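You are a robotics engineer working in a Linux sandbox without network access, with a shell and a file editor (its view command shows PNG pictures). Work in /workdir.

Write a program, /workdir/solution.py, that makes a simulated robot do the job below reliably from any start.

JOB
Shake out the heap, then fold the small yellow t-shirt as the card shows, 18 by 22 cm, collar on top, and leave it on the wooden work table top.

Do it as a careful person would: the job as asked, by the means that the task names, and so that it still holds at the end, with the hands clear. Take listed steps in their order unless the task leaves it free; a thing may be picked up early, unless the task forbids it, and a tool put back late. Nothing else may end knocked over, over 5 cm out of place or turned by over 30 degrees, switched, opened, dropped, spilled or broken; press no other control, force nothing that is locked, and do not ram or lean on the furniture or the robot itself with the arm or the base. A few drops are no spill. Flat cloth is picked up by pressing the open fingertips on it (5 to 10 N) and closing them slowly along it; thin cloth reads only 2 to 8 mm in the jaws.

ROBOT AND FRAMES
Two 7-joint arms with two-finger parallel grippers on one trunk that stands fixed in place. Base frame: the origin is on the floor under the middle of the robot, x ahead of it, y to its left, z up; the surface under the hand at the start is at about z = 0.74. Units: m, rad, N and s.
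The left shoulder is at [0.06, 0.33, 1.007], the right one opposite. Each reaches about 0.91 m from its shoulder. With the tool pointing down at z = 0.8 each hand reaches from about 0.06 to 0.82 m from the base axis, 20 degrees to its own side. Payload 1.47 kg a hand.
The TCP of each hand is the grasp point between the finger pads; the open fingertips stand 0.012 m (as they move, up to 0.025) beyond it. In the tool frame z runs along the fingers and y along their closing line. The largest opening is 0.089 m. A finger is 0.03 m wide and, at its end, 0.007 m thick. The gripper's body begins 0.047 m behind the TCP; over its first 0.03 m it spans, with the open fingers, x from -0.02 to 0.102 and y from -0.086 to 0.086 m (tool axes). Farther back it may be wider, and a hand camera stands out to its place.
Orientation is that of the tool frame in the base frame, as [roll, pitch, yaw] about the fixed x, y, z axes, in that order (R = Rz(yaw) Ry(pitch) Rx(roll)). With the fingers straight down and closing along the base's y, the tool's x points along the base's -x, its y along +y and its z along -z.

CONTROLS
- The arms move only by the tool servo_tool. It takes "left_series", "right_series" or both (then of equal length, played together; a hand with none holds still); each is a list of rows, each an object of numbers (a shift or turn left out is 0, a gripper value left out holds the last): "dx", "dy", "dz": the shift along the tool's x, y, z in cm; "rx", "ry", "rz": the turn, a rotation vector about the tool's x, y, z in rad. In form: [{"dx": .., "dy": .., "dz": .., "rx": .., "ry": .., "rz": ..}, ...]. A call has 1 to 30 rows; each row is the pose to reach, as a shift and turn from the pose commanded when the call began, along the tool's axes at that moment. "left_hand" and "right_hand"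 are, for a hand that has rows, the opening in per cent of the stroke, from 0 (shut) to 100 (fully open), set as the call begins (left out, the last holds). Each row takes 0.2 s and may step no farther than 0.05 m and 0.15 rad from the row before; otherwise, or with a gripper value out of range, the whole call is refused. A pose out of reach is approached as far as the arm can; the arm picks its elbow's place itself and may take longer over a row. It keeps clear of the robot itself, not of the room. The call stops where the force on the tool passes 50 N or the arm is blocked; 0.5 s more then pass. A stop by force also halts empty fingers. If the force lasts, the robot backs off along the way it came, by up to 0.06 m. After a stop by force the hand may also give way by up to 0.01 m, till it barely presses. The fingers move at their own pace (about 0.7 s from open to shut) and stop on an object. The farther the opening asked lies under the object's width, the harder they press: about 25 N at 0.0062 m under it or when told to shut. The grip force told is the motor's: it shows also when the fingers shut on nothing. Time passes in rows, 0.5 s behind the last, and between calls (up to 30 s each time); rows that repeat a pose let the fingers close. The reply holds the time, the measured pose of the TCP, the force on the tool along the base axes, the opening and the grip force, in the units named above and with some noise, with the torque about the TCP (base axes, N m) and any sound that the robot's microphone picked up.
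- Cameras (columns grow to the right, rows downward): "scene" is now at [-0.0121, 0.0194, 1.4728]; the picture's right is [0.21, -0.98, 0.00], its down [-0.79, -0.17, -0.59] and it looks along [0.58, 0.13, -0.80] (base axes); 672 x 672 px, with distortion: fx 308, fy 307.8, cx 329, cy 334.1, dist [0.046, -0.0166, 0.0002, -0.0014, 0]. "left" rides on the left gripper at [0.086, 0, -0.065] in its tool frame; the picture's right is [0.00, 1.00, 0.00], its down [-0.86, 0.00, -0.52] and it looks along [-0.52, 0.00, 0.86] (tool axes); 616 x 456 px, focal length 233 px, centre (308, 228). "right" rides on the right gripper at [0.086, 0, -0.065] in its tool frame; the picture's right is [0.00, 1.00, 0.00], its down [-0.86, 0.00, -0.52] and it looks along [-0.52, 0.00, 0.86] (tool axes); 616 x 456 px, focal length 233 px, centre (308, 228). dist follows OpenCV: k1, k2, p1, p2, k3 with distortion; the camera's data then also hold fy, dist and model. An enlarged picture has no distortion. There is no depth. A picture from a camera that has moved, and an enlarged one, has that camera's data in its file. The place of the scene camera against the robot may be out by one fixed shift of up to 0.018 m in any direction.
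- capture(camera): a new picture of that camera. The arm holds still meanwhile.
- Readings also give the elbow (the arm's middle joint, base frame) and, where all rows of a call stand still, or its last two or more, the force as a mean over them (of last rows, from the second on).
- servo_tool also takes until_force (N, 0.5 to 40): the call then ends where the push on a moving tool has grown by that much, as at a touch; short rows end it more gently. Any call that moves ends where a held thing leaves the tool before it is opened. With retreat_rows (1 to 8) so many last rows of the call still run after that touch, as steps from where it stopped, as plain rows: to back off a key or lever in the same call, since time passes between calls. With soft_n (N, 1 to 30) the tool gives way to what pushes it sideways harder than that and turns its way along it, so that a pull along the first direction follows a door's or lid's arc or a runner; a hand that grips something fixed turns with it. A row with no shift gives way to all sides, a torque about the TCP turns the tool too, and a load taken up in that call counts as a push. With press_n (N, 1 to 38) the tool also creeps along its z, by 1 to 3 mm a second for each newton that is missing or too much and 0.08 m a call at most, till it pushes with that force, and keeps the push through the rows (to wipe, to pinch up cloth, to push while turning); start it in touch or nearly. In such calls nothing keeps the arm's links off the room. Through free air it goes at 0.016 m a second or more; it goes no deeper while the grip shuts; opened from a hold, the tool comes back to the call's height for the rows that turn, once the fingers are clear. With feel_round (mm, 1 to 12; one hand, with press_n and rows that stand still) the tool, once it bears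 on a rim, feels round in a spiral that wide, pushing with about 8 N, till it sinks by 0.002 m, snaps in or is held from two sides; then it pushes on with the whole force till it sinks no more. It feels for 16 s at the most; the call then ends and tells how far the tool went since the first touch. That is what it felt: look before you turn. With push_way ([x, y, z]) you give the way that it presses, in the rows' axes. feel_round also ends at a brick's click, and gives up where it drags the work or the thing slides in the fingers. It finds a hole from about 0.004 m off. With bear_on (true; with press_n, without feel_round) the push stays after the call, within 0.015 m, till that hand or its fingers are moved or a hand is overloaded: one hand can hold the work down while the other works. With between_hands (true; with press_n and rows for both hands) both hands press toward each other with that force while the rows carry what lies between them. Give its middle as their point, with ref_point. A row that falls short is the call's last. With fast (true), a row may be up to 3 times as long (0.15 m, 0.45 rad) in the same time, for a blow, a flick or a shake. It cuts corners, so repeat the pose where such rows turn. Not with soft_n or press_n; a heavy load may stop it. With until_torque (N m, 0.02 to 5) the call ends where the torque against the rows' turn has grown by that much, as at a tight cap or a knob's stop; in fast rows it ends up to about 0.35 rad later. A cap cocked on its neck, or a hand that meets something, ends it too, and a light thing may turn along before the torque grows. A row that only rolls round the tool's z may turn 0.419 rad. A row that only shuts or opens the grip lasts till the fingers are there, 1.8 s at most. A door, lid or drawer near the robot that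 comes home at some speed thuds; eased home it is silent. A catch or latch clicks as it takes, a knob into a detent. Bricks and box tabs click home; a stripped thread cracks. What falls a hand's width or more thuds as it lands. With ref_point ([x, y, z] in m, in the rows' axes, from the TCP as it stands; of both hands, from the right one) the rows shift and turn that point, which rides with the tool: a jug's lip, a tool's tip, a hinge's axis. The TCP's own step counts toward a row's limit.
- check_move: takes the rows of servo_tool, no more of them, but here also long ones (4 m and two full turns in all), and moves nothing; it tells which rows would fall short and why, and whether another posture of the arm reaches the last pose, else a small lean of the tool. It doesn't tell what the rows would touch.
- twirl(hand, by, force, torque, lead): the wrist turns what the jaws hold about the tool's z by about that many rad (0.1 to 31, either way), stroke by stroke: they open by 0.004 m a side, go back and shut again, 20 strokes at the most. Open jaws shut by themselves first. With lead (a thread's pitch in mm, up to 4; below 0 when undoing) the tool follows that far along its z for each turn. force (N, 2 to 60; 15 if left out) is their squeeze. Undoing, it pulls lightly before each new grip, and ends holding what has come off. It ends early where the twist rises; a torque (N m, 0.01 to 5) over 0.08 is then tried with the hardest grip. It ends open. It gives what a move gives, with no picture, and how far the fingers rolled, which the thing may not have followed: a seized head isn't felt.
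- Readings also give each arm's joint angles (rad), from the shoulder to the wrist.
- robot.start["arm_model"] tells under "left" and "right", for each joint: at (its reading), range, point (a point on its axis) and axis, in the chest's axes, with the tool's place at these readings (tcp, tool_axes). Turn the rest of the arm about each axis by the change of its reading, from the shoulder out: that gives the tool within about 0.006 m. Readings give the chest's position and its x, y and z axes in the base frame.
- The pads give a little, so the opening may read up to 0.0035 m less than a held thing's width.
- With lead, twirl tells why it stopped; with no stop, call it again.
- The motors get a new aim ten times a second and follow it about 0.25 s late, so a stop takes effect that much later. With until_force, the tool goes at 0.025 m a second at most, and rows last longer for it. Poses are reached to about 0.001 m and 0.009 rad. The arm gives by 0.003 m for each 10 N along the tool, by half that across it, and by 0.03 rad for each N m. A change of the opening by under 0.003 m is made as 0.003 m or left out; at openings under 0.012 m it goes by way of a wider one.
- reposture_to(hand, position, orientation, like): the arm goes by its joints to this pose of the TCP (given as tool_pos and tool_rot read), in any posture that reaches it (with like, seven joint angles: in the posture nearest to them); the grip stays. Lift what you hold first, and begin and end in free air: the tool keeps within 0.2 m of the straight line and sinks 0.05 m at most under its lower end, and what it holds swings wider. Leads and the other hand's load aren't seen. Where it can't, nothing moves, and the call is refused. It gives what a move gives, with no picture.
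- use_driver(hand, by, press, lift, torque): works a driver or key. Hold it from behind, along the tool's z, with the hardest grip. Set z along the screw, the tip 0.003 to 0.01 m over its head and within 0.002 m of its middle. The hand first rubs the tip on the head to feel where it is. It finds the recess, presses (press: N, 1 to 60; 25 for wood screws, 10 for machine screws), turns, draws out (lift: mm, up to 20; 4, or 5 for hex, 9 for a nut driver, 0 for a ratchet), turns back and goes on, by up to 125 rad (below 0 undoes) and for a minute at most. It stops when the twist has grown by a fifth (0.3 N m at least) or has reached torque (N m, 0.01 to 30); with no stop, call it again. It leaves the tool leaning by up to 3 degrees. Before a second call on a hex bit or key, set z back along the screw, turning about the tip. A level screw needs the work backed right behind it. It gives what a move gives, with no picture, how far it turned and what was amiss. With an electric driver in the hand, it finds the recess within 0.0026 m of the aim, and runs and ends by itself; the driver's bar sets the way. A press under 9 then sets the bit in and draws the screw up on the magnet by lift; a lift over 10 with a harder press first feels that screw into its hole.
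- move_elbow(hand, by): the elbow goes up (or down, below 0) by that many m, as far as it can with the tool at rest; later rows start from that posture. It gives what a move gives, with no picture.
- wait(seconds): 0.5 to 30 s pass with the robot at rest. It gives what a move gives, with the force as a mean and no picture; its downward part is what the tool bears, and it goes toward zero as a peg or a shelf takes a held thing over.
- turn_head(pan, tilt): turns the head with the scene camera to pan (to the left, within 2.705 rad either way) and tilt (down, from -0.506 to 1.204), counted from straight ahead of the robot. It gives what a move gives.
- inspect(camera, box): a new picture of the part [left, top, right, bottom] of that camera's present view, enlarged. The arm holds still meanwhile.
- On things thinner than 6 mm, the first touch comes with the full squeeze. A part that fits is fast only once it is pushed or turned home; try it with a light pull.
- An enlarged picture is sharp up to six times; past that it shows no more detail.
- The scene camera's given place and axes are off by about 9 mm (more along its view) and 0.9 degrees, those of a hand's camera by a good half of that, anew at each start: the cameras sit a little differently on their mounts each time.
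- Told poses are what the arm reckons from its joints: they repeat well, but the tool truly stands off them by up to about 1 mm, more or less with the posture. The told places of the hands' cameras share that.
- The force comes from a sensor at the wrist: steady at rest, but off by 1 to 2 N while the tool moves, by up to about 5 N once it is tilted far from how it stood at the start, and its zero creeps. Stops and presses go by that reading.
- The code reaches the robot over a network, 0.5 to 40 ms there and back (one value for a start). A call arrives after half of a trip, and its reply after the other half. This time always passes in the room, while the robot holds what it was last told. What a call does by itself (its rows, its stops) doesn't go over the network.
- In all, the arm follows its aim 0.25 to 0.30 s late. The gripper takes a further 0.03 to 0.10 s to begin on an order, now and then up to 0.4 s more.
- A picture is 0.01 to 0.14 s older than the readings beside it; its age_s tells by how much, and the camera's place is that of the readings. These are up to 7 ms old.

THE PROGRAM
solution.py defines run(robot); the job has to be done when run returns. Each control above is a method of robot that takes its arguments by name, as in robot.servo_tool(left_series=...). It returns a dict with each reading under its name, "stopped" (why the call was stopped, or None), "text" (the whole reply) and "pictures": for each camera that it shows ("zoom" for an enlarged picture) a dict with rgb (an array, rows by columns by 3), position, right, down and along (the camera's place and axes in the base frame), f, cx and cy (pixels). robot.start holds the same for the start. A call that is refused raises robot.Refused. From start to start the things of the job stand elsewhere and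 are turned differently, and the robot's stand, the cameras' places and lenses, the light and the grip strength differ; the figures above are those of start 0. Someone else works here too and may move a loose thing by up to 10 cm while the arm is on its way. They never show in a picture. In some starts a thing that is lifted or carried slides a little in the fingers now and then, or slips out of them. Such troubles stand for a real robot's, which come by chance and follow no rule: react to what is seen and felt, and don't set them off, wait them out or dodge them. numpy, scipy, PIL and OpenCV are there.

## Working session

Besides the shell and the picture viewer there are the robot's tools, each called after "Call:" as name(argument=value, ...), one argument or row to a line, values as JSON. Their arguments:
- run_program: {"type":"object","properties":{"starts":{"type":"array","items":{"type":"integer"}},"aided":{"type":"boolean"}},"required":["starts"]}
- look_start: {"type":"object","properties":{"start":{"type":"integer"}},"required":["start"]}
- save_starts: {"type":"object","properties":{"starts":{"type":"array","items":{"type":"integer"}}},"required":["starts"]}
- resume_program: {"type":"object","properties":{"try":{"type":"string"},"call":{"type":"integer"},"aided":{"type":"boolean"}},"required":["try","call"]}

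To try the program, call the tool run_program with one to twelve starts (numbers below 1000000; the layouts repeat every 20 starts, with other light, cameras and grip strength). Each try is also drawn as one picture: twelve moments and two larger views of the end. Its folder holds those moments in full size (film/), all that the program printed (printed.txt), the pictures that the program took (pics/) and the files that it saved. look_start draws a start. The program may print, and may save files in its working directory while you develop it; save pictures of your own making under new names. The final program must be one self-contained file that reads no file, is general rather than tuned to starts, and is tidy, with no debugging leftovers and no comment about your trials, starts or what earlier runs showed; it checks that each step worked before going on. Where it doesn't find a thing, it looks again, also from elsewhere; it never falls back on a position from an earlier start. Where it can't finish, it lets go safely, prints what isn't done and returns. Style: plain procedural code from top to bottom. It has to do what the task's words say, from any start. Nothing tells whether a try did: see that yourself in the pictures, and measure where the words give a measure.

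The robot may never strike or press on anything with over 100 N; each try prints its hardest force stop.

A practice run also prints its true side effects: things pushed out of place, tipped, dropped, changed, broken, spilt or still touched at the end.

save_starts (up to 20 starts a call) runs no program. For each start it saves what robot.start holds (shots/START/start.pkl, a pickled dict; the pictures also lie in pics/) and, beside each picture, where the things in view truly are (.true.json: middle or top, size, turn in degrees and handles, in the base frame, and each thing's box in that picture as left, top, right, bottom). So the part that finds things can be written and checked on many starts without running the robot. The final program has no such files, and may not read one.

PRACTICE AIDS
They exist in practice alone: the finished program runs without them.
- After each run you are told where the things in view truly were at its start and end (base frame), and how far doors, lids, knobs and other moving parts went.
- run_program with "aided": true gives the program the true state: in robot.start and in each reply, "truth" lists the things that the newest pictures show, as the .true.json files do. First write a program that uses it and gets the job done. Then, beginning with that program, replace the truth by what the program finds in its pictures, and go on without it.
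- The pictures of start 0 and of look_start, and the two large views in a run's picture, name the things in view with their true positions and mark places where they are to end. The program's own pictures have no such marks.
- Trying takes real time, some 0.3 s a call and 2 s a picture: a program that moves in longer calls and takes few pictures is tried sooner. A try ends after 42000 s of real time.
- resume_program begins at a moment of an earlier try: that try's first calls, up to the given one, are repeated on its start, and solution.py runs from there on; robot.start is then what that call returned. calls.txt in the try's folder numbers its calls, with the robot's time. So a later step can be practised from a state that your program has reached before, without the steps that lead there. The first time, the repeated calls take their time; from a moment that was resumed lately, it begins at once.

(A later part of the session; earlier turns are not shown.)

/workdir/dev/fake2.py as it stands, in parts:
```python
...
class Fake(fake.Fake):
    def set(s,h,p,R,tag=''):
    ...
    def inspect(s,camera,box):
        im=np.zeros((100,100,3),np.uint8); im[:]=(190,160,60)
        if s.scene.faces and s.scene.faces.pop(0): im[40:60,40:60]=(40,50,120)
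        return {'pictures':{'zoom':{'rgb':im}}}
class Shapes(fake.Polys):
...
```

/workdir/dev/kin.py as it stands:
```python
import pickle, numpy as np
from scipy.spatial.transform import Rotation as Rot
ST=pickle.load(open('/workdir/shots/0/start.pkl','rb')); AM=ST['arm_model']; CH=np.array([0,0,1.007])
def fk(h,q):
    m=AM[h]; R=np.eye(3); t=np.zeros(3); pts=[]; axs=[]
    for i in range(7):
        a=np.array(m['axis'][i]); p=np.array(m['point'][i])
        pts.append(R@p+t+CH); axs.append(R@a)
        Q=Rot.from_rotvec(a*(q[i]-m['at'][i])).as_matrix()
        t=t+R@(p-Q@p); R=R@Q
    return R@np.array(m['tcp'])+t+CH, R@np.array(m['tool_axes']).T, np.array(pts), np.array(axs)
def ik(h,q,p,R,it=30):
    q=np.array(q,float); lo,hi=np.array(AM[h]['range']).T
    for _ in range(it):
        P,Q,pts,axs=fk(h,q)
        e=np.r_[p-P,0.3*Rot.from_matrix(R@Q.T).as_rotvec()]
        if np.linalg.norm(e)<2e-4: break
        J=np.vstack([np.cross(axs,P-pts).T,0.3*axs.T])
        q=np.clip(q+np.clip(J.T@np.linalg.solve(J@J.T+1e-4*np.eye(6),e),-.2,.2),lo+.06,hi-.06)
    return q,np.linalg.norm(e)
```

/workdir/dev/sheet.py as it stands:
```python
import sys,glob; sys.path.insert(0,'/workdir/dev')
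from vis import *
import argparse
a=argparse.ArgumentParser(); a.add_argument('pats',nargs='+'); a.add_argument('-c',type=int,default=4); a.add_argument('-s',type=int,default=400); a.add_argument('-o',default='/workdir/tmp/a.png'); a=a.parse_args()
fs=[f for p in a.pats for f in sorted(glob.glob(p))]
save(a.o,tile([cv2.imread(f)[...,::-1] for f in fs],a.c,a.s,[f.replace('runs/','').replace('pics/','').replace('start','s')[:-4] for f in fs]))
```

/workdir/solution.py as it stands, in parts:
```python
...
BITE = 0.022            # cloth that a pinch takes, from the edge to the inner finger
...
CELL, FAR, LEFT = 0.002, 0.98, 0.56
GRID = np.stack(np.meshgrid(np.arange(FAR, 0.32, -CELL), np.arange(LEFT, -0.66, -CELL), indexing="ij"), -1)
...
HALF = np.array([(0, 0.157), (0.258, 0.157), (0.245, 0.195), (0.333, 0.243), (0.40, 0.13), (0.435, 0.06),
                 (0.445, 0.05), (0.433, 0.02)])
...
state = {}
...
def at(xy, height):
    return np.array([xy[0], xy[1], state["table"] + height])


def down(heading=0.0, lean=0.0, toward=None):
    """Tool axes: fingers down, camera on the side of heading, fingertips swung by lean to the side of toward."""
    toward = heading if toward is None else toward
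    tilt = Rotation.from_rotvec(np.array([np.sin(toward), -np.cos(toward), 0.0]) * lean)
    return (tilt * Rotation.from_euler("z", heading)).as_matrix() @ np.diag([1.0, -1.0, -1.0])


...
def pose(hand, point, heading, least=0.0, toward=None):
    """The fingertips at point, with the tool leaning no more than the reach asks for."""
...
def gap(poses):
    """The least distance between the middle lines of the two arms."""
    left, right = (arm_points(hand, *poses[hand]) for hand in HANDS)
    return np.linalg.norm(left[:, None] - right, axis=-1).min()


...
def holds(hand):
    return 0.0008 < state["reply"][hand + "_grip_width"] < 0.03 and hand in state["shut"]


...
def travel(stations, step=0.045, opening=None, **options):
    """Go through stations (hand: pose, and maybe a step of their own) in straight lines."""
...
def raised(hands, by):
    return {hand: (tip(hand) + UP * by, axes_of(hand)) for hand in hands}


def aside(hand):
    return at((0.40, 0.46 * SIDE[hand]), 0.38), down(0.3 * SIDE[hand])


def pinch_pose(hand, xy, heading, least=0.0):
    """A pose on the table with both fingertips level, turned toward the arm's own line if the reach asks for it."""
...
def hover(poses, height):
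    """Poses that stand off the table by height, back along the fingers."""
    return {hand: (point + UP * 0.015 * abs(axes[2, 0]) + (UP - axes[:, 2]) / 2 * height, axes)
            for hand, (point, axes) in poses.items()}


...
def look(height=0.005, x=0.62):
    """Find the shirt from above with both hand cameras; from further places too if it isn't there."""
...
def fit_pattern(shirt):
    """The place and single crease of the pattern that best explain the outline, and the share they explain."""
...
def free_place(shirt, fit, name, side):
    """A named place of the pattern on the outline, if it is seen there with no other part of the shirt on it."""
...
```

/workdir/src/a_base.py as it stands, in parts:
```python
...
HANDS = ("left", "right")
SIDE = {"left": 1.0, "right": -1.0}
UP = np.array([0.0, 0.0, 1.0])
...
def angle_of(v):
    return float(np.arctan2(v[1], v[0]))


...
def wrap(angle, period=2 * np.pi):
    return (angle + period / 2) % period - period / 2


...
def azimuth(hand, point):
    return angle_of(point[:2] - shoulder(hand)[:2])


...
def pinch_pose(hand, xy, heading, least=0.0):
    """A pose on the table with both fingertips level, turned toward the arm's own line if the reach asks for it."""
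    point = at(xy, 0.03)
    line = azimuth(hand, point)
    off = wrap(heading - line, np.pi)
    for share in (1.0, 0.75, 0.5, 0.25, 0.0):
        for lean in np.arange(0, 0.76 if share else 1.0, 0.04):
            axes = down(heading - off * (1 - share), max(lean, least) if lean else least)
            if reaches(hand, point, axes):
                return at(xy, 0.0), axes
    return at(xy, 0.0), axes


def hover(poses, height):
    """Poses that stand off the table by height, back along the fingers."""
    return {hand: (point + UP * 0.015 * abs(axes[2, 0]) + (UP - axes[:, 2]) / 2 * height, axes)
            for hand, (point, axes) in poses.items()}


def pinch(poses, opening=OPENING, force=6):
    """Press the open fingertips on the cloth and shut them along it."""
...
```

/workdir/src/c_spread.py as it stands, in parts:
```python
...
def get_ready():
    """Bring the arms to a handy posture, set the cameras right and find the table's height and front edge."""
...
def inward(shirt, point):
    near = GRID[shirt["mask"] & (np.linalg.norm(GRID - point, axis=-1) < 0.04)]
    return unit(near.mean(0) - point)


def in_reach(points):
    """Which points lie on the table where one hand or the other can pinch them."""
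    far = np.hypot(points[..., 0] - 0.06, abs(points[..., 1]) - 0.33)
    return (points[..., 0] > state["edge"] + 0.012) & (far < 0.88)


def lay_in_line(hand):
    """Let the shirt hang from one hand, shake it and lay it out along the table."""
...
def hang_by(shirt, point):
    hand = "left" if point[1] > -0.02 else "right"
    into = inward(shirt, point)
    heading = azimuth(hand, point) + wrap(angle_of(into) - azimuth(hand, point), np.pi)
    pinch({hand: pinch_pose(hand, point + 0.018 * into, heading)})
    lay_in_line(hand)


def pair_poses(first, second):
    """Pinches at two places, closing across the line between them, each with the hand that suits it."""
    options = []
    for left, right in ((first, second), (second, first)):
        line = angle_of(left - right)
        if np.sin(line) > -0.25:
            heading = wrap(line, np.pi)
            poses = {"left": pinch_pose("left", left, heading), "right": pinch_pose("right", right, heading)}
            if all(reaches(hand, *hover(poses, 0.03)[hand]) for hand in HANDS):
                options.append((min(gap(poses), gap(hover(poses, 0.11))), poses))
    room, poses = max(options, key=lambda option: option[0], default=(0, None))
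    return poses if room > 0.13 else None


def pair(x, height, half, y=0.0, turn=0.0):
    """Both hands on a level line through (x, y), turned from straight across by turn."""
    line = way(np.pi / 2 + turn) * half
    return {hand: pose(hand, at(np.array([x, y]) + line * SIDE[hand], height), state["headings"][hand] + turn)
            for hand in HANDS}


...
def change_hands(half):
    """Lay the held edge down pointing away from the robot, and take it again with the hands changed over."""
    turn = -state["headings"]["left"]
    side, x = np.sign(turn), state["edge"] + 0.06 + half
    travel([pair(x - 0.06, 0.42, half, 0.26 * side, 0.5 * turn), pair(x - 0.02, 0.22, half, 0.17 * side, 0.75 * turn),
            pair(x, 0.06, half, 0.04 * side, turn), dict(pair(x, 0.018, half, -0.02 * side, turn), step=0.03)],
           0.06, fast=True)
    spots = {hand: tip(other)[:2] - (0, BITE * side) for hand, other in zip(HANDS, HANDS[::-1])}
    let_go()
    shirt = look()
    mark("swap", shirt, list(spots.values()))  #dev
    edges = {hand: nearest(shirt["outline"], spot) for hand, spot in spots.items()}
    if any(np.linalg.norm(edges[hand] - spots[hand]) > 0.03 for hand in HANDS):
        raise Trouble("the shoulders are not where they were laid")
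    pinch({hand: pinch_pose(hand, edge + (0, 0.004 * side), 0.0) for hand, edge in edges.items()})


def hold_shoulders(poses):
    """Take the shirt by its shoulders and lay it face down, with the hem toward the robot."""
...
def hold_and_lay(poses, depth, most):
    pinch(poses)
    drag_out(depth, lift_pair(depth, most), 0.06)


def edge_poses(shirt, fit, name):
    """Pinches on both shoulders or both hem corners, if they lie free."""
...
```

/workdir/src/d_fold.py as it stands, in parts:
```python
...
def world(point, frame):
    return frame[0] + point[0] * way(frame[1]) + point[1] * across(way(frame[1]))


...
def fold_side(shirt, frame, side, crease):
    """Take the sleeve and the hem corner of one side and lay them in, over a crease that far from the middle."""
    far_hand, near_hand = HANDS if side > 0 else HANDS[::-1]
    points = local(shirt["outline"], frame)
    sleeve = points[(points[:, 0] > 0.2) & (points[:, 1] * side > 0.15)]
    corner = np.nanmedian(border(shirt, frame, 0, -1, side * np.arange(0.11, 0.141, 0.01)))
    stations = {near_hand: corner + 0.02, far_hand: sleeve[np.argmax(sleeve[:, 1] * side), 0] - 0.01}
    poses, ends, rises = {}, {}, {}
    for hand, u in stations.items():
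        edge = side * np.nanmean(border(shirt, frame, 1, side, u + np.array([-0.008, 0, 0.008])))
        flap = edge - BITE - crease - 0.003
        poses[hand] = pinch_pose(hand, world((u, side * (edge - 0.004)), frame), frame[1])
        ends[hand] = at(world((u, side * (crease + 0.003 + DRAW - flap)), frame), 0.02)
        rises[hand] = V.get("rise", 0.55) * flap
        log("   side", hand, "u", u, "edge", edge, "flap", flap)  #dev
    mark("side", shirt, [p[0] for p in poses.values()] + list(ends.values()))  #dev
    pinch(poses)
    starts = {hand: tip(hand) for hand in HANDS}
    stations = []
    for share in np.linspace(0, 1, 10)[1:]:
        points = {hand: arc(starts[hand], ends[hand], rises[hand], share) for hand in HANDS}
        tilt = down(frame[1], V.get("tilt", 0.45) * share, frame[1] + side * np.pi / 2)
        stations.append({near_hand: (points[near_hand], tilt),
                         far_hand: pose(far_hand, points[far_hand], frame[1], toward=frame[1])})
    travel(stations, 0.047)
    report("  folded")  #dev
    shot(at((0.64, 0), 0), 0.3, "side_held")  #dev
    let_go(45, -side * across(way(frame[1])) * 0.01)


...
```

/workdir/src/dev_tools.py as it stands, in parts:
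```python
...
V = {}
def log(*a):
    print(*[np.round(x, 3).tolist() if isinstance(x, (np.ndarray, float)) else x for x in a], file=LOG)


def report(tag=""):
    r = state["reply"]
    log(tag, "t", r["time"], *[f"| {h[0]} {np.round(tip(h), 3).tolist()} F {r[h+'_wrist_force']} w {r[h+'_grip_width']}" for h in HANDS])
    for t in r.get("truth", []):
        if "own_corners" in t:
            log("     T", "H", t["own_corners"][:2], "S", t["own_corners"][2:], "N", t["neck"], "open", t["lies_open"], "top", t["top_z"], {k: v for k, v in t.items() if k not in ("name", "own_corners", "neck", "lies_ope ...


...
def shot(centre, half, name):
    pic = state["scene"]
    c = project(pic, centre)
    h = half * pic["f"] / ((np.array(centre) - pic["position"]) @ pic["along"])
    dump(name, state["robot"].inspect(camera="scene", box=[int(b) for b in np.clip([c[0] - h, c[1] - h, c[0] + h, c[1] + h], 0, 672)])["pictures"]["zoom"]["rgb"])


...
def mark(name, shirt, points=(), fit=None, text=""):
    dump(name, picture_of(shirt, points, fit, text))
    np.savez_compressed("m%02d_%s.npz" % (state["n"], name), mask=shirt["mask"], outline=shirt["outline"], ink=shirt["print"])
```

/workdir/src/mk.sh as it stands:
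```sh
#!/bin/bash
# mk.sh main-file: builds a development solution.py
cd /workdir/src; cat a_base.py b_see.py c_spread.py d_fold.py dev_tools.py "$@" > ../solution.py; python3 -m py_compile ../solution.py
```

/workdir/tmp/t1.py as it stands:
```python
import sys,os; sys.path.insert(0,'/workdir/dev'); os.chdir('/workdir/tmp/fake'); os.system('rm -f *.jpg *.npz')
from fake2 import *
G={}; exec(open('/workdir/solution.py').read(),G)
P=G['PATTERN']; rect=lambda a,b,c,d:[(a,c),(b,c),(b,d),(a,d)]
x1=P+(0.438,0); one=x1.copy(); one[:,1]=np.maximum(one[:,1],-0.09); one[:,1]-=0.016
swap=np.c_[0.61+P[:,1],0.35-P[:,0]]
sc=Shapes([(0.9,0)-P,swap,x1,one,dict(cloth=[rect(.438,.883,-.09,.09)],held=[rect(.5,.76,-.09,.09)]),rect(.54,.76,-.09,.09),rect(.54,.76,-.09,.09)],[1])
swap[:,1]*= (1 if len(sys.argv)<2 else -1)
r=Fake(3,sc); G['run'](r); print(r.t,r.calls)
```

```bash
cd /workdir; sed -i 's/if s.scene.faces and s.scene.faces.pop(0)/if box[2]-box[0]<130 and s.scene.faces and s.scene.faces.pop(0)/' dev/fake2.py; python3 tmp/t1.py; grep -v "servo.*real *$" /workdir/tmp/fake/log.txt | cut -c1-170 | grep -v "half\|  [LR] \|near\|far"
```

```text
  gap 19 0.141 [ 0.46 -0.02  0.78] [ 0.8  -0.02  0.78]
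  gap 20 0.125 [ 0.46 -0.02  0.88] [ 0.78 -0.03  0.87]
  gap 21 0.15 [0.61 0.15 1.12] [ 0.61 -0.15  1.12]
  gap 23 0.111 [ 0.76 -0.01  0.87] [ 0.46 -0.04  0.87]
  gap 24 0.119 [ 0.78 -0.01  0.78] [ 0.46 -0.04  0.77]
  gap 39 0.146 [ 0.46 -0.06  0.78] [0.75 0.01 0.78]
  gap 40 0.094 [ 0.46 -0.02  0.88] [0.73 0.02 0.88]
  gap 41 0.093 [0.61 0.15 1.12] [ 0.61 -0.15  1.12]
  gap 47 0.076 [ 0.75 -0.04  0.78] [0.46 0.03 0.78]
  gap 52 0.145 [0.44 0.06 0.77] [ 0.44 -0.07  0.77]
  gap 53 0.143 [0.44 0.06 0.77] [ 0.44 -0.06  0.77]
  gap 54 0.143 [0.44 0.06 0.77] [ 0.44 -0.06  0.77]
  gap 55 0.144 [0.59 0.06 0.89] [ 0.59 -0.07  0.89]
  gap 56 0.146 [0.73 0.06 0.8 ] [ 0.73 -0.07  0.8 ]
  gap 57 0.146 [0.74 0.07 0.9 ] [ 0.74 -0.07  0.9 ]
  gap 61 0.141 [0.55 0.06 0.79] [ 0.55 -0.06  0.79]
  gap 62 0.137 [0.55 0.06 0.77] [ 0.55 -0.06  0.77]
  gap 63 0.137 [0.55 0.06 0.77] [ 0.55 -0.06  0.77]
  gap 64 0.14 [0.47 0.06 1.  ] [ 0.47 -0.06  1.  ]
  gap 65 0.142 [0.74 0.06 0.79] [ 0.74 -0.06  0.79]
  gap 66 0.143 [0.74 0.07 0.89] [ 0.74 -0.07  0.89]
95.20000000000002 69
start 09:27:27
   mount [-90.0, 53.0, 90.75, 53.0] [-0.176, -0.015, 0.126, 0.014, -0.048, 0.013] 0.002
   mount [-90.0, 53.0, 90.75, 53.0] [-0.176, -0.015, 0.126, 0.014, -0.048, 0.013] 0.002
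look t 3.4 | l [0.62, 0.15, 1.1] F [0, 0, 0.0] w 0.089 | r [0.62, -0.15, 1.1] F [0, 0, 0.0] w 0.089
edge 0.404
look t 4.8 | l [0.62, 0.15, 1.1] F [0, 0, 0.0] w 0.089 | r [0.62, -0.15, 1.1] F [0, 0, 0.0] w 0.089
  pressed t 9.1 | l [0.512, 0.15, 0.74] F [0, 0, 6.0] w 0.0356 | r [0.512, -0.152, 0.74] F [0, 0, 6.0] w 0.0356
  closed t 10.2 | l [0.512, 0.15, 0.74] F [0, 0, 6.0] w 0.004 | r [0.512, -0.152, 0.74] F [0, 0, 6.0] w 0.004
  raised t 12.1 | l [0.424, 0.143, 1.166] F [0, 0, 0.0] w 0.004 | r [0.424, -0.143, 1.166] F [0, 0, 0.0] w 0.004
  shaken t 16.6 | l [0.424, 0.175, 1.166] F [0, 0, 0.0] w 0.004 | r [0.424, -0.175, 1.166] F [0, 0, 0.0] w 0.004
   face: blue 0.04 yellow 0.96
      servo 21 rows 4.7 s 0 real   GAP 0.134
      servo 6 rows 1.7 s 0 real   GAP 0.134
  released t 23.0 | l [0.464, -0.02, 0.858] F [0, 0, 0.0] w 0.04895 | r [0.793, -0.029, 0.852] F [0, 0, 0.0] w 0.04895
look t 25.0 | l [0.62, 0.15, 1.1] F [0, 0, 0.0] w 0.089 | r [0.62, -0.15, 1.1] F [0, 0, 0.0] w 0.089
      servo 4 rows 1.3 s 0 real   GAP 0.116
      servo 4 rows 1.3 s 0 real   GAP 0.122
      servo 4 rows 1.3 s 0 real   GAP 0.128
  pressed t 28.9 | l [0.803, -0.012, 0.748] F [0, 0, 6.0] w 0.0356 | r [0.462, -0.038, 0.74] F [0, 0, 6.0] w 0.0356
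      servo 3 rows 1.1 s 0 real   GAP 0.130
  closed t 30.0 | l [0.803, -0.012, 0.748] F [0, 0, 6.0] w 0.004 | r [0.462, -0.038, 0.74] F [0, 0, 6.0] w 0.004
      servo 9 rows 2.3 s 0 real   GAP 0.129
  raised t 32.3 | l [0.424, 0.163, 1.166] F [0, 0, 0.0] w 0.004 | r [0.424, -0.163, 1.166] F [0, 0, 0.0] w 0.004
  shaken t 35.4 | l [0.424, 0.179, 1.166] F [0, 0, 0.0] w 0.004 | r [0.424, -0.179, 1.166] F [0, 0, 0.0] w 0.004
  laid t 39.7 | l [0.805, 0.179, 0.758] F [0, 0, 0.0] w 0.004 | r [0.805, -0.179, 0.758] F [0, 0, 0.0] w 0.004
  released t 41.4 | l [0.793, 0.181, 0.857] F [0, 0, 0.0] w 0.04895 | r [0.793, -0.181, 0.857] F [0, 0, 0.0] w 0.04895
look t 43.8 | l [0.62, 0.15, 1.1] F [0, 0, 0.0] w 0.089 | r [0.62, -0.15, 1.1] F [0, 0, 0.0] w 0.089
frame [0.435, -0.001] -0.0
   side left u 0.02 edge 0.158 flap 0.043
   side right u 0.323 edge 0.239 flap 0.124
      servo 5 rows 1.5 s 0 real   GAP 0.120
      servo 4 rows 1.3 s 0 real   GAP 0.122
      servo 4 rows 1.3 s 0 real   GAP 0.130
  pressed t 47.9 | l [0.455, -0.155, 0.74] F [0, 0, 6.0] w 0.0356 | r [0.758, -0.236, 0.741] F [0, 0, 6.0] w 0.0356
      servo 3 rows 1.1 s 0 real   GAP 0.131
  closed t 49.0 | l [0.455, -0.155, 0.74] F [0, 0, 6.0] w 0.004 | r [0.758, -0.236, 0.741] F [0, 0, 6.0] w 0.004
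      servo 9 rows 2.3 s 0 real   GAP 0.132
  folded t 51.3 | l [0.455, -0.067, 0.76] F [0, 0, 0.0] w 0.004 | r [0.758, 0.014, 0.76] F [0, 0, 0.0] w 0.004
      servo 6 rows 1.7 s 0 real   GAP 0.134
  released t 53.0 | l [0.455, -0.035, 0.855] F [0, 0, 0.0] w 0.040049999999999995 | r [0.74, 0.024, 0.857] F [0, 0, 0.0] w 0.040049999999999995
      servo 4 rows 1.3 s 0 real   GAP 0.131
look t 55.0 | l [0.62, 0.15, 1.1] F [0, 0, 0.0] w 0.089 | r [0.62, -0.15, 1.1] F [0, 0, 0.0] w 0.089
frame [0.435, -0.001] 0.0 0.108
   side right u 0.02 edge 0.144 flap 0.047
   side left u 0.321 edge 0.223 flap 0.126
      servo 5 rows 1.5 s 0 real   GAP 0.125
      servo 4 rows 1.3 s 0 real   GAP 0.127
      servo 4 rows 1.3 s 0 real   GAP 0.134
  pressed t 59.1 | l [0.756, 0.218, 0.741] F [0, 0, 6.0] w 0.0356 | r [0.455, 0.139, 0.74] F [0, 0, 6.0] w 0.0356
      servo 3 rows 1.1 s 0 real   GAP 0.135
  closed t 60.2 | l [0.756, 0.218, 0.741] F [0, 0, 6.0] w 0.004 | r [0.455, 0.139, 0.74] F [0, 0, 6.0] w 0.004
      servo 9 rows 2.3 s 0 real   GAP 0.133
  folded t 62.5 | l [0.756, -0.035, 0.76] F [0, 0, 0.0] w 0.004 | r [0.455, 0.043, 0.76] F [0, 0, 0.0] w 0.004
      servo 6 rows 1.7 s 0 real   GAP 0.135
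  released t 64.2 | l [0.737, -0.045, 0.856] F [0, 0, 0.0] w 0.040049999999999995 | r [0.455, 0.011, 0.855] F [0, 0, 0.0] w 0.040049999999999995
      servo 4 rows 1.3 s 0 real   GAP 0.126
look t 66.2 | l [0.62, 0.15, 1.1] F [0, 0, 0.0] w 0.089 | r [0.62, -0.15, 1.1] F [0, 0, 0.0] w 0.089
frame [0.437, -0.001] -0.0
      servo 4 rows 1.3 s 0 real   GAP 0.145
      servo 4 rows 1.3 s 0 real   GAP 0.145
  pressed t 70.5 | l [0.441, 0.061, 0.741] F [0, 0, 6.0] w 0.0356 | r [0.441, -0.062, 0.741] F [0, 0, 6.0] w 0.0356
      servo 3 rows 1.1 s 0 real   GAP 0.144
  closed t 71.6 | l [0.441, 0.061, 0.741] F [0, 0, 6.0] w 0.004 | r [0.441, -0.063, 0.741] F [0, 0, 6.0] w 0.004
   hem -0.0 length 0.444 slide 0.105
      servo 14 rows 3.3 s 0 real   GAP 0.144
   collar seen 0.322 expected 0.323
      servo 7 rows 1.9 s 0 real   GAP 0.144
  folded t 76.8 | l [0.731, 0.061, 0.772] F [0, 0, 0.0] w 0.004 | r [0.731, -0.063, 0.772] F [0, 0, 0.0] w 0.004
      servo 6 rows 1.7 s 0 real   GAP 0.146
  released t 78.5 | l [0.738, 0.067, 0.872] F [0, 0, 0.0] w 0.040049999999999995 | r [0.738, -0.068, 0.872] F [0, 0, 0.0] w 0.040049999999999995
look t 80.9 | l [0.62, 0.15, 1.1] F [0, 0, 0.0] w 0.089 | r [0.62, -0.15, 1.1] F [0, 0, 0.0] w 0.089
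frame [0.539, -0.0] -0.002
      servo 4 rows 1.3 s 0 real   GAP 0.141
      servo 4 rows 1.3 s 0 real   GAP 0.141
  pressed t 85.2 | l [0.547, 0.058, 0.741] F [0, 0, 6.0] w 0.04895 | r [0.547, -0.059, 0.741] F [0, 0, 6.0] w 0.04895
      servo 3 rows 1.1 s 0 real   GAP 0.137
  closed t 86.3 | l [0.547, 0.058, 0.741] F [0, 0, 6.0] w 0.004 | r [0.547, -0.059, 0.741] F [0, 0, 6.0] w 0.004
      servo 7 rows 1.9 s 0 real   GAP 0.140
      servo 12 rows 2.9 s 0 real   GAP 0.140
  turned t 91.1 | l [0.739, 0.059, 0.762] F [0, 0, 0.0] w 0.004 | r [0.739, -0.061, 0.762] F [0, 0, 0.0] w 0.004
      servo 6 rows 1.7 s 0 real   GAP 0.143
  released t 92.8 | l [0.745, 0.065, 0.862] F [0, 0, 0.0] w 0.053399999999999996 | r [0.745, -0.067, 0.862] F [0, 0, 0.0] w 0.053399999999999996
look t 95.2 | l [0.62, 0.15, 1.1] F [0, 0, 0.0] w 0.089 | r [0.62, -0.15, 1.1] F [0, 0, 0.0] w 0.089
frame [0.539, -0.0] -0.002
end 09:27:30
```

```bash
cd /workdir; cat > tmp/t2.py <<'E'
import os; os.chdir('/workdir/tmp/fake')
exec(open('/workdir/solution.py').read())
state['table']=0.74
for lean in (0,0.2,0.35,0.5):
  for turn in (0,0.25,0.5):
    near=(at((0.455,-0.155),0),down(-turn,lean)); far=pinch_pose('right',(0.758,-0.236),0)
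    P={'left':near,'right':far}
    end={'left':(at((0.455,-0.06),0.02),down(0,np.hypot(lean,0.45),np.arctan2(-0.45,lean))),'right':pose('right',at((0.758,0.03),0.02),0,toward=0)}
    print(lean,turn,round(gap(P),3),round(gap(hover(P,0.11)),3),round(gap(end),3))
print('swap')
for lean in (0,0.2,0.35,0.5):
  for y in (0,0.05,-0.05):
    P={'left':(at((0.465,y),0),down(0,lean)),'right':pinch_pose('right',(0.765,y),0)}
    print(lean,y,round(gap(P),3),round(gap(hover(P,0.11)),3))
E
python3 tmp/t2.py
```

```text
0 0 0.131 0.12 0.125
0 0.25 0.131 0.12 0.125
0 0.5 0.131 0.12 0.125
0.2 0 0.147 0.131 0.151
0.2 0.25 0.158 0.146 0.151
0.2 0.5 0.168 0.159 0.151
0.35 0 0.165 0.139 0.153
0.35 0.25 0.183 0.165 0.153
0.35 0.5 0.198 0.189 0.153
0.5 0 0.184 0.151 0.16
0.5 0.25 0.207 0.187 0.16
0.5 0.5 0.229 0.209 0.16
swap
0 0 0.102 0.093
0 0.05 0.105 0.09
0 -0.05 0.097 0.093
0.2 0 0.128 0.123
0.2 0.05 0.132 0.121
0.2 -0.05 0.123 0.118
0.35 0 0.15 0.148
0.35 0.05 0.142 0.136
0.35 -0.05 0.145 0.14
0.5 0 0.169 0.167
0.5 0.05 0.15 0.146
0.5 -0.05 0.168 0.162
```

```bash
cd /workdir/src && python3 - <<'E'
import re
def sub(f,a,b):
    s=open(f).read(); assert a in s,(f,a); open(f,'w').write(s.replace(a,b))
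sub('a_base.py','''    """A pose on the table with both fingertips level, turned toward the arm's own line if the reach asks for it."""''','''    """A pose on the table, closing across heading with level fingertips; turned and leant if the reach asks for it."""''')
sub('a_base.py','''        for lean in np.arange(0, 0.76 if share else 1.0, 0.04):
            axes = down(heading - off * (1 - share), max(lean, least) if lean else least)''','''        for lean in np.arange(least, 0.6 if share else 1.0, 0.04):
            axes = down(line + off * share, lean)''')
sub('a_base.py','''def hover(poses, height):
    """Poses that stand off the table by height, back along the fingers."""
    return {hand: (point + UP * 0.015 * abs(axes[2, 0]) + (UP - axes[:, 2]) / 2 * height, axes)
            for hand, (point, axes) in poses.items()}''','''def hover(poses, height):
    """The poses with the lowest corner of the fingers that far above them, back along the fingers."""
    return {hand: (point + UP * 0.015 * abs(axes[2, 0]) + (UP - axes[:, 2]) / 2 * height, axes)
            for hand, (point, axes) in poses.items()}''')
sub('c_spread.py','''    heading = azimuth(hand, point) + wrap(angle_of(into) - azimuth(hand, point), np.pi)
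    pinch({hand: pinch_pose(hand, point + 0.018 * into, heading)})''','''    pinch({hand: pinch_pose(hand, point + 0.018 * into, angle_of(into))})''')
sub('c_spread.py','''            heading = wrap(line, np.pi)
            poses = {"left": pinch_pose("left", left, heading), "right": pinch_pose("right", right, heading)}
''','''            poses = {hand: pinch_pose(hand, xy, line, give_way(hand, line - np.pi / 2))
                     for hand, xy in zip(HANDS, (left, right))}
''')
sub('c_spread.py','''def pair_poses(first, second):''','''def give_way(hand, turn):
    """How far the nearer hand of a pair leans, to stay under the other arm when the pair is turned."""
    return 0.38 * max(np.sin(turn) * SIDE[hand], 0) ** 3


def pair_poses(first, second):''')
sub('c_spread.py','''    return {hand: pose(hand, at(np.array([x, y]) + line * SIDE[hand], height), state["headings"][hand] + turn)
            for hand in HANDS}''','''    return {hand: pose(hand, at(np.array([x, y]) + line * SIDE[hand], height), state["headings"][hand] + turn,
                       give_way(hand, turn)) for hand in HANDS}''')
sub('c_spread.py','''    turn = -state["headings"]["left"]
''','''    turn = -state["headings"]["left"] if state["headings"]["left"] < 0 else -np.pi / 2
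'''.replace('-state["headings"]["left"] if','np.pi / 2 if'))
sub('c_spread.py','''    pinch({hand: pinch_pose(hand, edge + (0, 0.004 * side), 0.0) for hand, edge in edges.items()})''','''    pinch({hand: pinch_pose(hand, edge + (0, 0.004 * side), 0.0, give_way(hand, -turn))
           for hand, edge in edges.items()})''')
sub('d_fold.py','''        poses[hand] = pinch_pose(hand, world((u, side * (edge - 0.004)), frame), frame[1])''','''        poses[hand] = pinch_pose(hand, world((u, side * (edge - 0.004)), frame), frame[1], 0.32 * (hand == near_hand))''')
sub('d_fold.py','''        tilt = down(frame[1], V.get("tilt", 0.45) * share, frame[1] + side * np.pi / 2)
''','''        swing = np.array([0.32, side * V.get("tilt", 0.45) * share])
        tilt = down(frame[1], np.linalg.norm(swing), frame[1] + angle_of(swing))
''')
sub('d_fold.py','''    stations = {near_hand: corner + 0.02,''','''    stations = {near_hand: corner + 0.024,''')
E
./mk.sh x_foldtest.py; cd ..; python3 tmp/t1.py m; grep -v "servo.*real *$" /workdir/tmp/fake/log.txt | cut -c1-170 | grep -v "half\|  [LR] \|near\|far" | head -50
```

```text
CRASH
27.099999999999994 24
start 09:28:47
   mount [-90.0, 53.0, 90.75, 53.0] [-0.176, -0.015, 0.126, 0.014, -0.048, 0.013] 0.002
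   mount [-90.0, 53.0, 90.75, 53.0] [-0.176, -0.015, 0.126, 0.014, -0.048, 0.013] 0.002
look t 3.4 | l [0.62, 0.15, 1.1] F [0, 0, 0.0] w 0.089 | r [0.62, -0.15, 1.1] F [0, 0, 0.0] w 0.089
edge 0.404
look t 4.8 | l [0.62, 0.15, 1.1] F [0, 0, 0.0] w 0.089 | r [0.62, -0.15, 1.1] F [0, 0, 0.0] w 0.089
  pressed t 9.1 | l [0.512, 0.15, 0.74] F [0, 0, 6.0] w 0.0356 | r [0.512, -0.152, 0.74] F [0, 0, 6.0] w 0.0356
  closed t 10.2 | l [0.512, 0.15, 0.74] F [0, 0, 6.0] w 0.004 | r [0.512, -0.152, 0.74] F [0, 0, 6.0] w 0.004
  raised t 12.1 | l [0.424, 0.143, 1.166] F [0, 0, 0.0] w 0.004 | r [0.424, -0.143, 1.166] F [0, 0, 0.0] w 0.004
  shaken t 17.3 | l [0.424, 0.183, 1.166] F [0, 0, 0.0] w 0.004 | r [0.424, -0.183, 1.166] F [0, 0, 0.0] w 0.004
   face: blue 0.04 yellow 0.96
  released t 23.7 | l [0.45, -0.008, 0.854] F [0, 0, 0.0] w 0.04895 | r [0.805, -0.03, 0.85] F [0, 0, 0.0] w 0.04895
      servo 11 rows 2.7 s 0 real   GAP 0.148
look t 27.1 | l [0.62, 0.15, 1.1] F [0, 0, 0.0] w 0.089 | r [0.62, -0.15, 1.1] F [0, 0, 0.0] w 0.089
Traceback (most recent call last):
  File "<string>", line 899, in run
  File "<string>", line 864, in test
  File "<string>", line 626, in hold_shoulders
  File "<string>", line 615, in change_hands
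Trouble: the shoulders are not where they were laid

end 09:28:48
```

```bash
cd /workdir; sed -i 's/swap=np.c_\[0.61+P\[:,1\],0.35-P\[:,0\]\]/swap=np.c_[0.646+P[:,1],0.33-P[:,0]]/' tmp/t1.py; python3 tmp/t1.py ; grep -v "servo.*real *$" /workdir/tmp/fake/log.txt | cut -c1-170 | grep -v "half\|  [LR] \|near\|far" | tail -n +12 | head -40
```

```text
  gap 35 0.129 [ 0.43 -0.15  0.88] [ 0.75 -0.24  0.88]
  gap 39 0.141 [ 0.45 -0.06  0.78] [0.75 0.01 0.78]
  gap 40 0.08 [ 0.44 -0.03  0.87] [0.73 0.02 0.88]
  gap 41 0.08 [0.61 0.15 1.12] [ 0.61 -0.15  1.12]
  gap 47 0.122 [ 0.75 -0.03  0.78] [0.45 0.03 0.78]
  gap 52 0.145 [0.44 0.06 0.77] [ 0.44 -0.07  0.77]
  gap 53 0.143 [0.44 0.06 0.77] [ 0.44 -0.06  0.77]
  gap 54 0.143 [0.44 0.06 0.77] [ 0.44 -0.06  0.77]
  gap 55 0.144 [0.59 0.06 0.89] [ 0.59 -0.07  0.89]
  gap 56 0.146 [0.73 0.06 0.8 ] [ 0.73 -0.07  0.8 ]
  gap 57 0.146 [0.74 0.07 0.9 ] [ 0.74 -0.07  0.9 ]
  gap 61 0.141 [0.55 0.06 0.79] [ 0.55 -0.06  0.79]
  gap 62 0.137 [0.55 0.06 0.77] [ 0.55 -0.06  0.77]
  gap 63 0.137 [0.55 0.06 0.77] [ 0.55 -0.06  0.77]
  gap 64 0.14 [0.47 0.06 1.  ] [ 0.47 -0.06  1.  ]
  gap 65 0.142 [0.74 0.06 0.79] [ 0.74 -0.06  0.79]
  gap 66 0.143 [0.74 0.07 0.89] [ 0.74 -0.07  0.89]
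97.00000000000001 69
  released t 23.7 | l [0.45, -0.008, 0.854] F [0, 0, 0.0] w 0.04895 | r [0.805, -0.03, 0.85] F [0, 0, 0.0] w 0.04895
      servo 11 rows 2.7 s 0 real   GAP 0.148
look t 27.1 | l [0.62, 0.15, 1.1] F [0, 0, 0.0] w 0.089 | r [0.62, -0.15, 1.1] F [0, 0, 0.0] w 0.089
  pressed t 31.0 | l [0.831, -0.038, 0.75] F [0, 0, 6.0] w 0.0356 | r [0.466, -0.038, 0.746] F [0, 0, 6.0] w 0.0356
  closed t 32.1 | l [0.831, -0.038, 0.75] F [0, 0, 6.0] w 0.004 | r [0.466, -0.038, 0.746] F [0, 0, 6.0] w 0.004
  raised t 34.8 | l [0.424, 0.167, 1.166] F [0, 0, 0.0] w 0.004 | r [0.424, -0.167, 1.166] F [0, 0, 0.0] w 0.004
  shaken t 37.2 | l [0.424, 0.175, 1.166] F [0, 0, 0.0] w 0.004 | r [0.424, -0.175, 1.166] F [0, 0, 0.0] w 0.004
  laid t 41.5 | l [0.805, 0.175, 0.758] F [0, 0, 0.0] w 0.004 | r [0.805, -0.175, 0.758] F [0, 0, 0.0] w 0.004
  released t 43.2 | l [0.793, 0.177, 0.857] F [0, 0, 0.0] w 0.04895 | r [0.793, -0.177, 0.857] F [0, 0, 0.0] w 0.04895
look t 45.6 | l [0.62, 0.15, 1.1] F [0, 0, 0.0] w 0.089 | r [0.62, -0.15, 1.1] F [0, 0, 0.0] w 0.089
frame [0.435, -0.001] -0.0
   side left u 0.024 edge 0.158 flap 0.043
   side right u 0.323 edge 0.239 flap 0.124
      servo 5 rows 1.5 s 0 real   GAP 0.136
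      servo 4 rows 1.3 s 0 real   GAP 0.142
  pressed t 49.7 | l [0.46, -0.155, 0.745] F [0, 0, 6.0] w 0.0356 | r [0.758, -0.236, 0.741] F [0, 0, 6.0] w 0.0356
  closed t 50.8 | l [0.461, -0.155, 0.745] F [0, 0, 6.0] w 0.004 | r [0.758, -0.236, 0.741] F [0, 0, 6.0] w 0.004
  folded t 53.1 | l [0.459, -0.067, 0.76] F [0, 0, 0.0] w 0.004 | r [0.758, 0.014, 0.76] F [0, 0, 0.0] w 0.004
  released t 54.8 | l [0.444, -0.036, 0.853] F [0, 0, 0.0] w 0.040049999999999995 | r [0.74, 0.024, 0.857] F [0, 0, 0.0] w 0.040049999999999995
look t 56.8 | l [0.62, 0.15, 1.1] F [0, 0, 0.0] w 0.089 | r [0.62, -0.15, 1.1] F [0, 0, 0.0] w 0.089
frame [0.435, -0.001] 0.0 0.108
   side right u 0.024 edge 0.144 flap 0.047
   side left u 0.319 edge 0.221 flap 0.124
      servo 5 rows 1.5 s 0 real   GAP 0.143
      servo 4 rows 1.3 s 0 real   GAP 0.149
  pressed t 60.9 | l [0.754, 0.216, 0.741] F [0, 0, 6.0] w 0.0356 | r [0.46, 0.139, 0.745] F [0, 0, 6.0] w 0.0356
  closed t 62.0 | l [0.754, 0.216, 0.741] F [0, 0, 6.0] w 0.004 | r [0.461, 0.139, 0.745] F [0, 0, 6.0] w 0.004
  folded t 64.3 | l [0.754, -0.034, 0.76] F [0, 0, 0.0] w 0.004 | r [0.459, 0.043, 0.76] F [0, 0, 0.0] w 0.004
  released t 66.0 | l [0.736, -0.044, 0.856] F [0, 0, 0.0] w 0.040049999999999995 | r [0.444, 0.012, 0.853] F [0, 0, 0.0] w 0.040049999999999995
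look t 68.0 | l [0.62, 0.15, 1.1] F [0, 0, 0.0] w 0.089 | r [0.62, -0.15, 1.1] F [0, 0, 0.0] w 0.089
frame [0.437, -0.001] -0.0
      servo 4 rows 1.3 s 0 real   GAP 0.145
      servo 4 rows 1.3 s 0 real   GAP 0.145
  pressed t 72.3 | l [0.441, 0.061, 0.741] F [0, 0, 6.0] w 0.0356 | r [0.441, -0.062, 0.741] F [0, 0, 6.0] w 0.0356
      servo 3 rows 1.1 s 0 real   GAP 0.144
  closed t 73.4 | l [0.441, 0.061, 0.741] F [0, 0, 6.0] w 0.004 | r [0.441, -0.063, 0.741] F [0, 0, 6.0] w 0.004
   hem -0.0 length 0.444 slide 0.105
      servo 14 rows 3.3 s 0 real   GAP 0.144
   collar seen 0.322 expected 0.323
      servo 7 rows 1.9 s 0 real   GAP 0.144
```

```bash
cd /workdir/src && cat >> c_spread.py <<'E'

def tip_poses(shirt, first, second):
    return pair_poses(*(point + 0.018 * inward(shirt, point) for point in (first, second)))


def is_new(points):
    """Whether one of these points is well away from where the hands last held the shirt."""
    return any(all(np.linalg.norm(point - held) > 0.1 for held in state["held"]) for point in points)


def longest_chord(shirt, new):
    """The two points of the outline that lie farthest apart; if new, not the two that were last held."""
    points = shirt["outline"][in_reach(shirt["outline"])][::2]
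    lengths = np.linalg.norm(points[:, None] - points, axis=-1)
    if new:
        lengths *= np.array([is_new([point]) for point in points])[:, None]
    first, second = np.unravel_index(np.argmax(lengths), lengths.shape)
    return points[first], points[second], lengths[first, second]


def far_corners(shirt, fit):
    """Pinches on a sleeve and the hem corner across from it, or on both sleeves, where they lie free."""
    for names, sides in ((("hem", "sleeve"), (1, -1)), (("hem", "sleeve"), (-1, 1)), (("sleeve", "sleeve"), (1, -1)),
                         (("hem", "sleeve"), (1, 1)), (("hem", "sleeve"), (-1, -1))):
        points = [free_place(shirt, fit, name, side) for name, side in zip(names, sides)]
        if all(p is not None and in_reach(p) for p in points) and is_new(points):
            if np.linalg.norm(points[0] - points[1]) > 0.28:
                return tip_poses(shirt, *points)
    return None


def open_further(shirt, fit, share, done):
    """Do the one hold that promises most for the shirt as it lies, and name it."""
    known = share > (0.87 if done[-1] in ("corners", "hem", "shoulders") else 0.92)
    note = "%.2f a%.3f" % (share, shirt["mask"].sum() * CELL ** 2)  #dev
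    if known and (poses := edge_poses(shirt, fit, "shoulder")):
        mark("shoulders", shirt, [p[0] for p in poses.values()], fit, note)  #dev
        hold_shoulders(poses)
        return "shoulders"
    if known and (poses := edge_poses(shirt, fit, "hem")):
        mark("hem", shirt, [p[0] for p in poses.values()], fit, note)  #dev
        hold_and_lay(poses, HALF[:, 0].max() - BITE, 0.165)
        return "hem"
    poses = far_corners(shirt, fit) if known else None
    first, second, length = longest_chord(shirt, done[-1] != "line")
    note += " l%.2f" % length  #dev
    if not poses and done[-1] != "heap" and length > (0.3 if done[-2:] == ["line", "line"] else 0.45):
        poses = tip_poses(shirt, first, second)
    if poses:
        mark("corners", shirt, [p[0] for p in poses.values()], fit, note)  #dev
        hold_and_lay(poses, 0.33, 0.275)
        return "corners"
    points = shirt["outline"][in_reach(shirt["outline"])]
    away_from = state["held"] or [GRID[shirt["mask"]].mean(0)]
    distance = np.min([np.linalg.norm(points - place, axis=1) for place in away_from], 0)
    mark("line", shirt, [points[np.argmax(distance)]], fit, note)  #dev
    hang_by(shirt, points[np.argmax(distance)])
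    return "line"


def recover():
    """After a slip or a stop, lay down whatever a hand still holds."""
    holding = [hand for hand in HANDS if holds(hand)]
    empty = [hand for hand in HANDS if hand not in holding[:1]]
    state["shut"], state["held"] = set(holding[:1]), []
    travel([raised(empty, 0.002), raised(empty, 0.004), raised(empty, 0.1)], opening=60)
    travel([{hand: aside(hand) for hand in empty}])
    if holding:
        lay_in_line(holding[0])

E
cat > x_both.py <<'E'

def test_spread(robot):
    state.update(robot=robot, reply=robot.start, table=0.74, shut=set(), held=[])
    get_ready()
    done = ["heap"]
    for _ in range(7):
        shirt = look()
        fit, share = fit_pattern(shirt)
        log("==", done, share, fit, state["others"][:3], time.strftime("%H:%M:%S"))
        if done[-1] == "shoulders" and share > 0.88:
            break
        try:
            done.append(open_further(shirt, fit, share, done))
        except Trouble as e:
            log("TROUBLE", e); report("trouble")
            recover()
            done.append("heap")
    else:
        shirt = look(); fit, share = fit_pattern(shirt)
    mark("last", shirt, [], fit, "%.2f" % share)
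    shot(at((0.64, 0), 0), 0.3, "last")


def run(robot):
    try:
        log("start", time.strftime("%H:%M:%S"))
        (test if robot.start["time"] > 1 else test_spread)(robot)
    except Exception:
        log(traceback.format_exc())
        print("CRASH")
    log("end", time.strftime("%H:%M:%S"))
E
python3 - <<'E'
s=open('/workdir/src/dev_tools.py').read()
s=s.replace('''    for t in r.get("truth", []):
        if "own_corners" in t:
            log("     T"''','''    log("        Q", r["left_joint angles"], r["right_joint angles"])
    for t in r.get("truth", []):
        if "own_corners" in t:
            log("     T"''',1)
open('/workdir/src/dev_tools.py','w').write(s)
E
./mk.sh x_foldtest.py x_both.py; cat > /workdir/tmp/t3.py <<'E'
import sys,os; sys.path.insert(0,'/workdir/dev'); os.chdir('/workdir/tmp/fake'); os.system('rm -f *.jpg *.npz')
from fake2 import *
G={}; exec(open('/workdir/solution.py').read(),G)
P=G['PATTERN']; rect=lambda a,b,c,d:[(a,c),(b,c),(b,d),(a,d)]
def once(fit):
    fit=np.array(fit); e=G['rim'](P); d=G['beyond'](fit,e)[:,None]; n=G['way'](fit[3])
    return dict(cloth=[G['placed'](fit,e-np.maximum(d,0)*n),G['placed'](fit,e-(d+np.maximum(d,0))*n)])
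heap=[(0.48,0.16),(0.55,0.26),(0.66,0.2),(0.65,0.05),(0.55,0.08)]
line=[(0.54,-0.3),(0.6,-0.05),(0.58,0.1),(0.5,0.07),(0.47,0.0)]
line2=[(0.54,-0.3),(0.6,-0.05),(0.56,0.2),(0.5,0.07),(0.47,0.0)]
diag=once([0.69,0.0,np.pi/2+0.876,2.45,0.07])
hemst=once([0.64,0.02,5.08,1.18,0.08])
x1=P+(0.438,0)
sc=Shapes([heap,line,line2,hemst if len(sys.argv)>1 else diag,(0.88,0)-P,x1,x1,x1],[0])
r=Fake(3,sc); G['run'](r); print(r.t,r.calls)
E
cd /workdir; python3 tmp/t3.py; grep -v "servo.*real *$" /workdir/tmp/fake/log.txt | cut -c1-220 | grep -v "half\|  Q " | head -60;  python3 tmp/t3.py h;  grep "==\|Trace\|Err\|GAP" tmp/fake/log.txt | cut -c1-150; python3 dev/sheet.py 'tmp/fake/d*[^r].jpg' -c 4 -s 400
```

```text
83.40000000000003 61
start 09:29:39
   mount [-90.0, 53.0, 90.75, 53.0] [-0.176, -0.015, 0.126, 0.014, -0.048, 0.013] 0.002
   mount [-90.0, 53.0, 90.75, 53.0] [-0.176, -0.015, 0.126, 0.014, -0.048, 0.013] 0.002
look t 3.4 | l [0.62, 0.15, 1.1] F [0, 0, 0.0] w 0.089 | r [0.62, -0.15, 1.1] F [0, 0, 0.0] w 0.089
edge 0.404
      servo 14 rows 3.3 s 0 real touch MISS 0.035 
touch t 8.9 | l [0.4, 0.46, 1.12] F [0, 0, 0.0] w 0.026699999999999998 | r [0.524, -0.3, 0.74] F [0, 0, 6.0] w 0.026699999999999998
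table 0.742
look t 11.8 | l [0.62, 0.15, 1.102] F [0, 0, 0.0] w 0.089 | r [0.62, -0.15, 1.102] F [0, 0, 0.0] w 0.089
== ['heap'] 0.324 [0.635, 0.214, 5.654, 1.571, -0.0] [(np.float64(0.324), [5.65, 1.57, -0.0]), (np.float64(0.324), [2.2, 4.71, -0.0]), (np.float64(0.315), [1.59, 1.57, 0.0])] 09:29:40
  pressed t 15.7 | l [0.639, 0.066, 0.74] F [0, 0, 6.0] w 0.0356 | r [0.4, -0.46, 1.122] F [0, 0, 0.0] w 0.0356
  closed t 16.8 | l [0.639, 0.066, 0.74] F [0, 0, 6.0] w 0.004 | r [0.4, -0.46, 1.122] F [0, 0, 0.0] w 0.0356
  hanging t 20.3 | l [0.534, 0.25, 1.352] F [0, 0, 0.0] w 0.004 | r [0.4, -0.46, 1.122] F [0, 0, 0.0] w 0.0356
  released t 25.1 | l [0.534, -0.268, 0.859] F [0, 0, 0.0] w 0.04895 | r [0.4, -0.46, 1.122] F [0, 0, 0.0] w 0.0356
look t 27.3 | l [0.62, 0.15, 1.102] F [0, 0, 0.0] w 0.089 | r [0.62, -0.15, 1.102] F [0, 0, 0.0] w 0.089
== ['heap', 'line'] 0.403 [0.454, -0.04, 1.326, 1.571, 0.0] [(np.float64(0.403), [1.33, 1.57, 0.0]), (np.float64(0.401), [1.81, 1.57, 0.0]), (np.float64(0.401), [1.4, 4.71, 0.0])] 09:29:40
  pressed t 31.2 | l [0.57, 0.083, 0.74] F [0, 0, 6.0] w 0.0356 | r [0.4, -0.46, 1.122] F [0, 0, 0.0] w 0.0356
  closed t 32.3 | l [0.57, 0.083, 0.74] F [0, 0, 6.0] w 0.004 | r [0.4, -0.46, 1.122] F [0, 0, 0.0] w 0.0356
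  hanging t 35.6 | l [0.534, 0.25, 1.352] F [0, 0, 0.0] w 0.004 | r [0.4, -0.46, 1.122] F [0, 0, 0.0] w 0.0356
  released t 40.4 | l [0.534, -0.268, 0.859] F [0, 0, 0.0] w 0.04895 | r [0.4, -0.46, 1.122] F [0, 0, 0.0] w 0.0356
look t 42.6 | l [0.62, 0.15, 1.102] F [0, 0, 0.0] w 0.089 | r [0.62, -0.15, 1.102] F [0, 0, 0.0] w 0.089
== ['heap', 'line', 'line'] 0.45 [0.621, -0.015, 1.85, 4.712, -0.0] [(np.float64(0.45), [1.85, 4.71, -0.0]), (np.float64(0.449), [4.98, 4.71, 0.0]), (np.float64(0.449), [1.31, 1.57, 0.0])] 09:29:41
  pressed t 46.9 | l [0.556, 0.178, 0.74] F [0, 0, 6.0] w 0.0356 | r [0.539, -0.278, 0.74] F [0, 0, 6.0] w 0.0356
  closed t 48.0 | l [0.556, 0.178, 0.74] F [0, 0, 6.0] w 0.004 | r [0.539, -0.278, 0.74] F [0, 0, 6.0] w 0.004
  raised t 49.9 | l [0.424, 0.22, 1.132] F [0, 0, 0.0] w 0.004 | r [0.424, -0.22, 1.132] F [0, 0, 0.0] w 0.004
  shaken t 55.1 | l [0.424, 0.28, 1.132] F [0, 0, 0.0] w 0.004 | r [0.424, -0.28, 1.132] F [0, 0, 0.0] w 0.004
  laid t 58.6 | l [0.769, 0.28, 0.76] F [0, 0, 0.0] w 0.004 | r [0.769, -0.28, 0.76] F [0, 0, 0.0] w 0.004
  released t 60.3 | l [0.767, 0.28, 0.86] F [0, 0, 0.0] w 0.04895 | r [0.767, -0.28, 0.86] F [0, 0, 0.0] w 0.04895
look t 62.7 | l [0.62, 0.15, 1.102] F [0, 0, 0.0] w 0.089 | r [0.62, -0.15, 1.102] F [0, 0, 0.0] w 0.089
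== ['heap', 'line', 'line', 'corners'] 0.99 [0.689, -0.002, 2.448, 2.449, 0.068] [(np.float64(0.99), [2.45, 2.45, 0.07]), (np.float64(0.988), [2.44, 2.45, 0.07]), (np.float64(0.897), [5.04, 6.14, 0.05])] 09:29:41
  pressed t 66.6 | l [0.666, 0.214, 0.74] F [0, 0, 6.0] w 0.0356 | r [0.474, -0.017, 0.741] F [0, 0, 6.0] w 0.0356
  closed t 67.7 | l [0.666, 0.215, 0.74] F [0, 0, 6.0] w 0.004 | r [0.475, -0.017, 0.741] F [0, 0, 6.0] w 0.004
  raised t 69.8 | l [0.424, 0.142, 1.168] F [0, 0, 0.0] w 0.004 | r [0.424, -0.142, 1.168] F [0, 0, 0.0] w 0.004
  shaken t 75.0 | l [0.424, 0.182, 1.168] F [0, 0, 0.0] w 0.004 | r [0.424, -0.182, 1.168] F [0, 0, 0.0] w 0.004
   face: blue 0.0 yellow 1.0
  laid t 79.3 | l [0.805, 0.182, 0.76] F [0, 0, 0.0] w 0.004 | r [0.805, -0.182, 0.76] F [0, 0, 0.0] w 0.004
  released t 81.0 | l [0.793, 0.185, 0.858] F [0, 0, 0.0] w 0.04895 | r [0.793, -0.185, 0.858] F [0, 0, 0.0] w 0.04895
look t 83.4 | l [0.62, 0.15, 1.102] F [0, 0, 0.0] w 0.089 | r [0.62, -0.15, 1.102] F [0, 0, 0.0] w 0.089
== ['heap', 'line', 'line', 'corners', 'shoulders'] 0.992 [0.648, -0.001, 3.143, 4.448, 0.237] [(np.float64(0.992), [3.14, 4.45, 0.24]), (np.float64(0.991), [3.15, 1.75, 0.23]), (np.float64(0.991), [3.14, 0.03, 0.4])] 09
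end 09:29:42
102.60000000000007 75
== ['heap'] 0.324 [0.635, 0.214, 5.654, 1.571, -0.0] [(np.float64(0.324), [5.65, 1.57, -0.0]), (np.float64(0.324), [2.2, 4.71, -0.0]), (np.float64(0.3
== ['heap', 'line'] 0.403 [0.454, -0.04, 1.326, 1.571, 0.0] [(np.float64(0.403), [1.33, 1.57, 0.0]), (np.float64(0.401), [1.81, 1.57, 0.0]), (np.float
== ['heap', 'line', 'line'] 0.45 [0.621, -0.015, 1.85, 4.712, -0.0] [(np.float64(0.45), [1.85, 4.71, -0.0]), (np.float64(0.449), [4.98, 4.71, 0.0]), (
== ['heap', 'line', 'line', 'corners'] 0.988 [0.639, 0.018, 5.079, 1.187, 0.08] [(np.float64(0.988), [5.08, 1.19, 0.08]), (np.float64(0.933), [1.44, 4
== ['heap', 'line', 'line', 'corners', 'corners'] 0.992 [0.648, -0.001, 3.143, 4.448, 0.237] [(np.float64(0.992), [3.14, 4.45, 0.24]), (np.float64(0.9
== ['heap', 'line', 'line', 'corners', 'corners', 'shoulders'] 0.995 [0.666, -0.0, -0.004, 0.013, 0.406] [(np.float64(0.995), [-0.0, 0.01, 0.41]), (np
```

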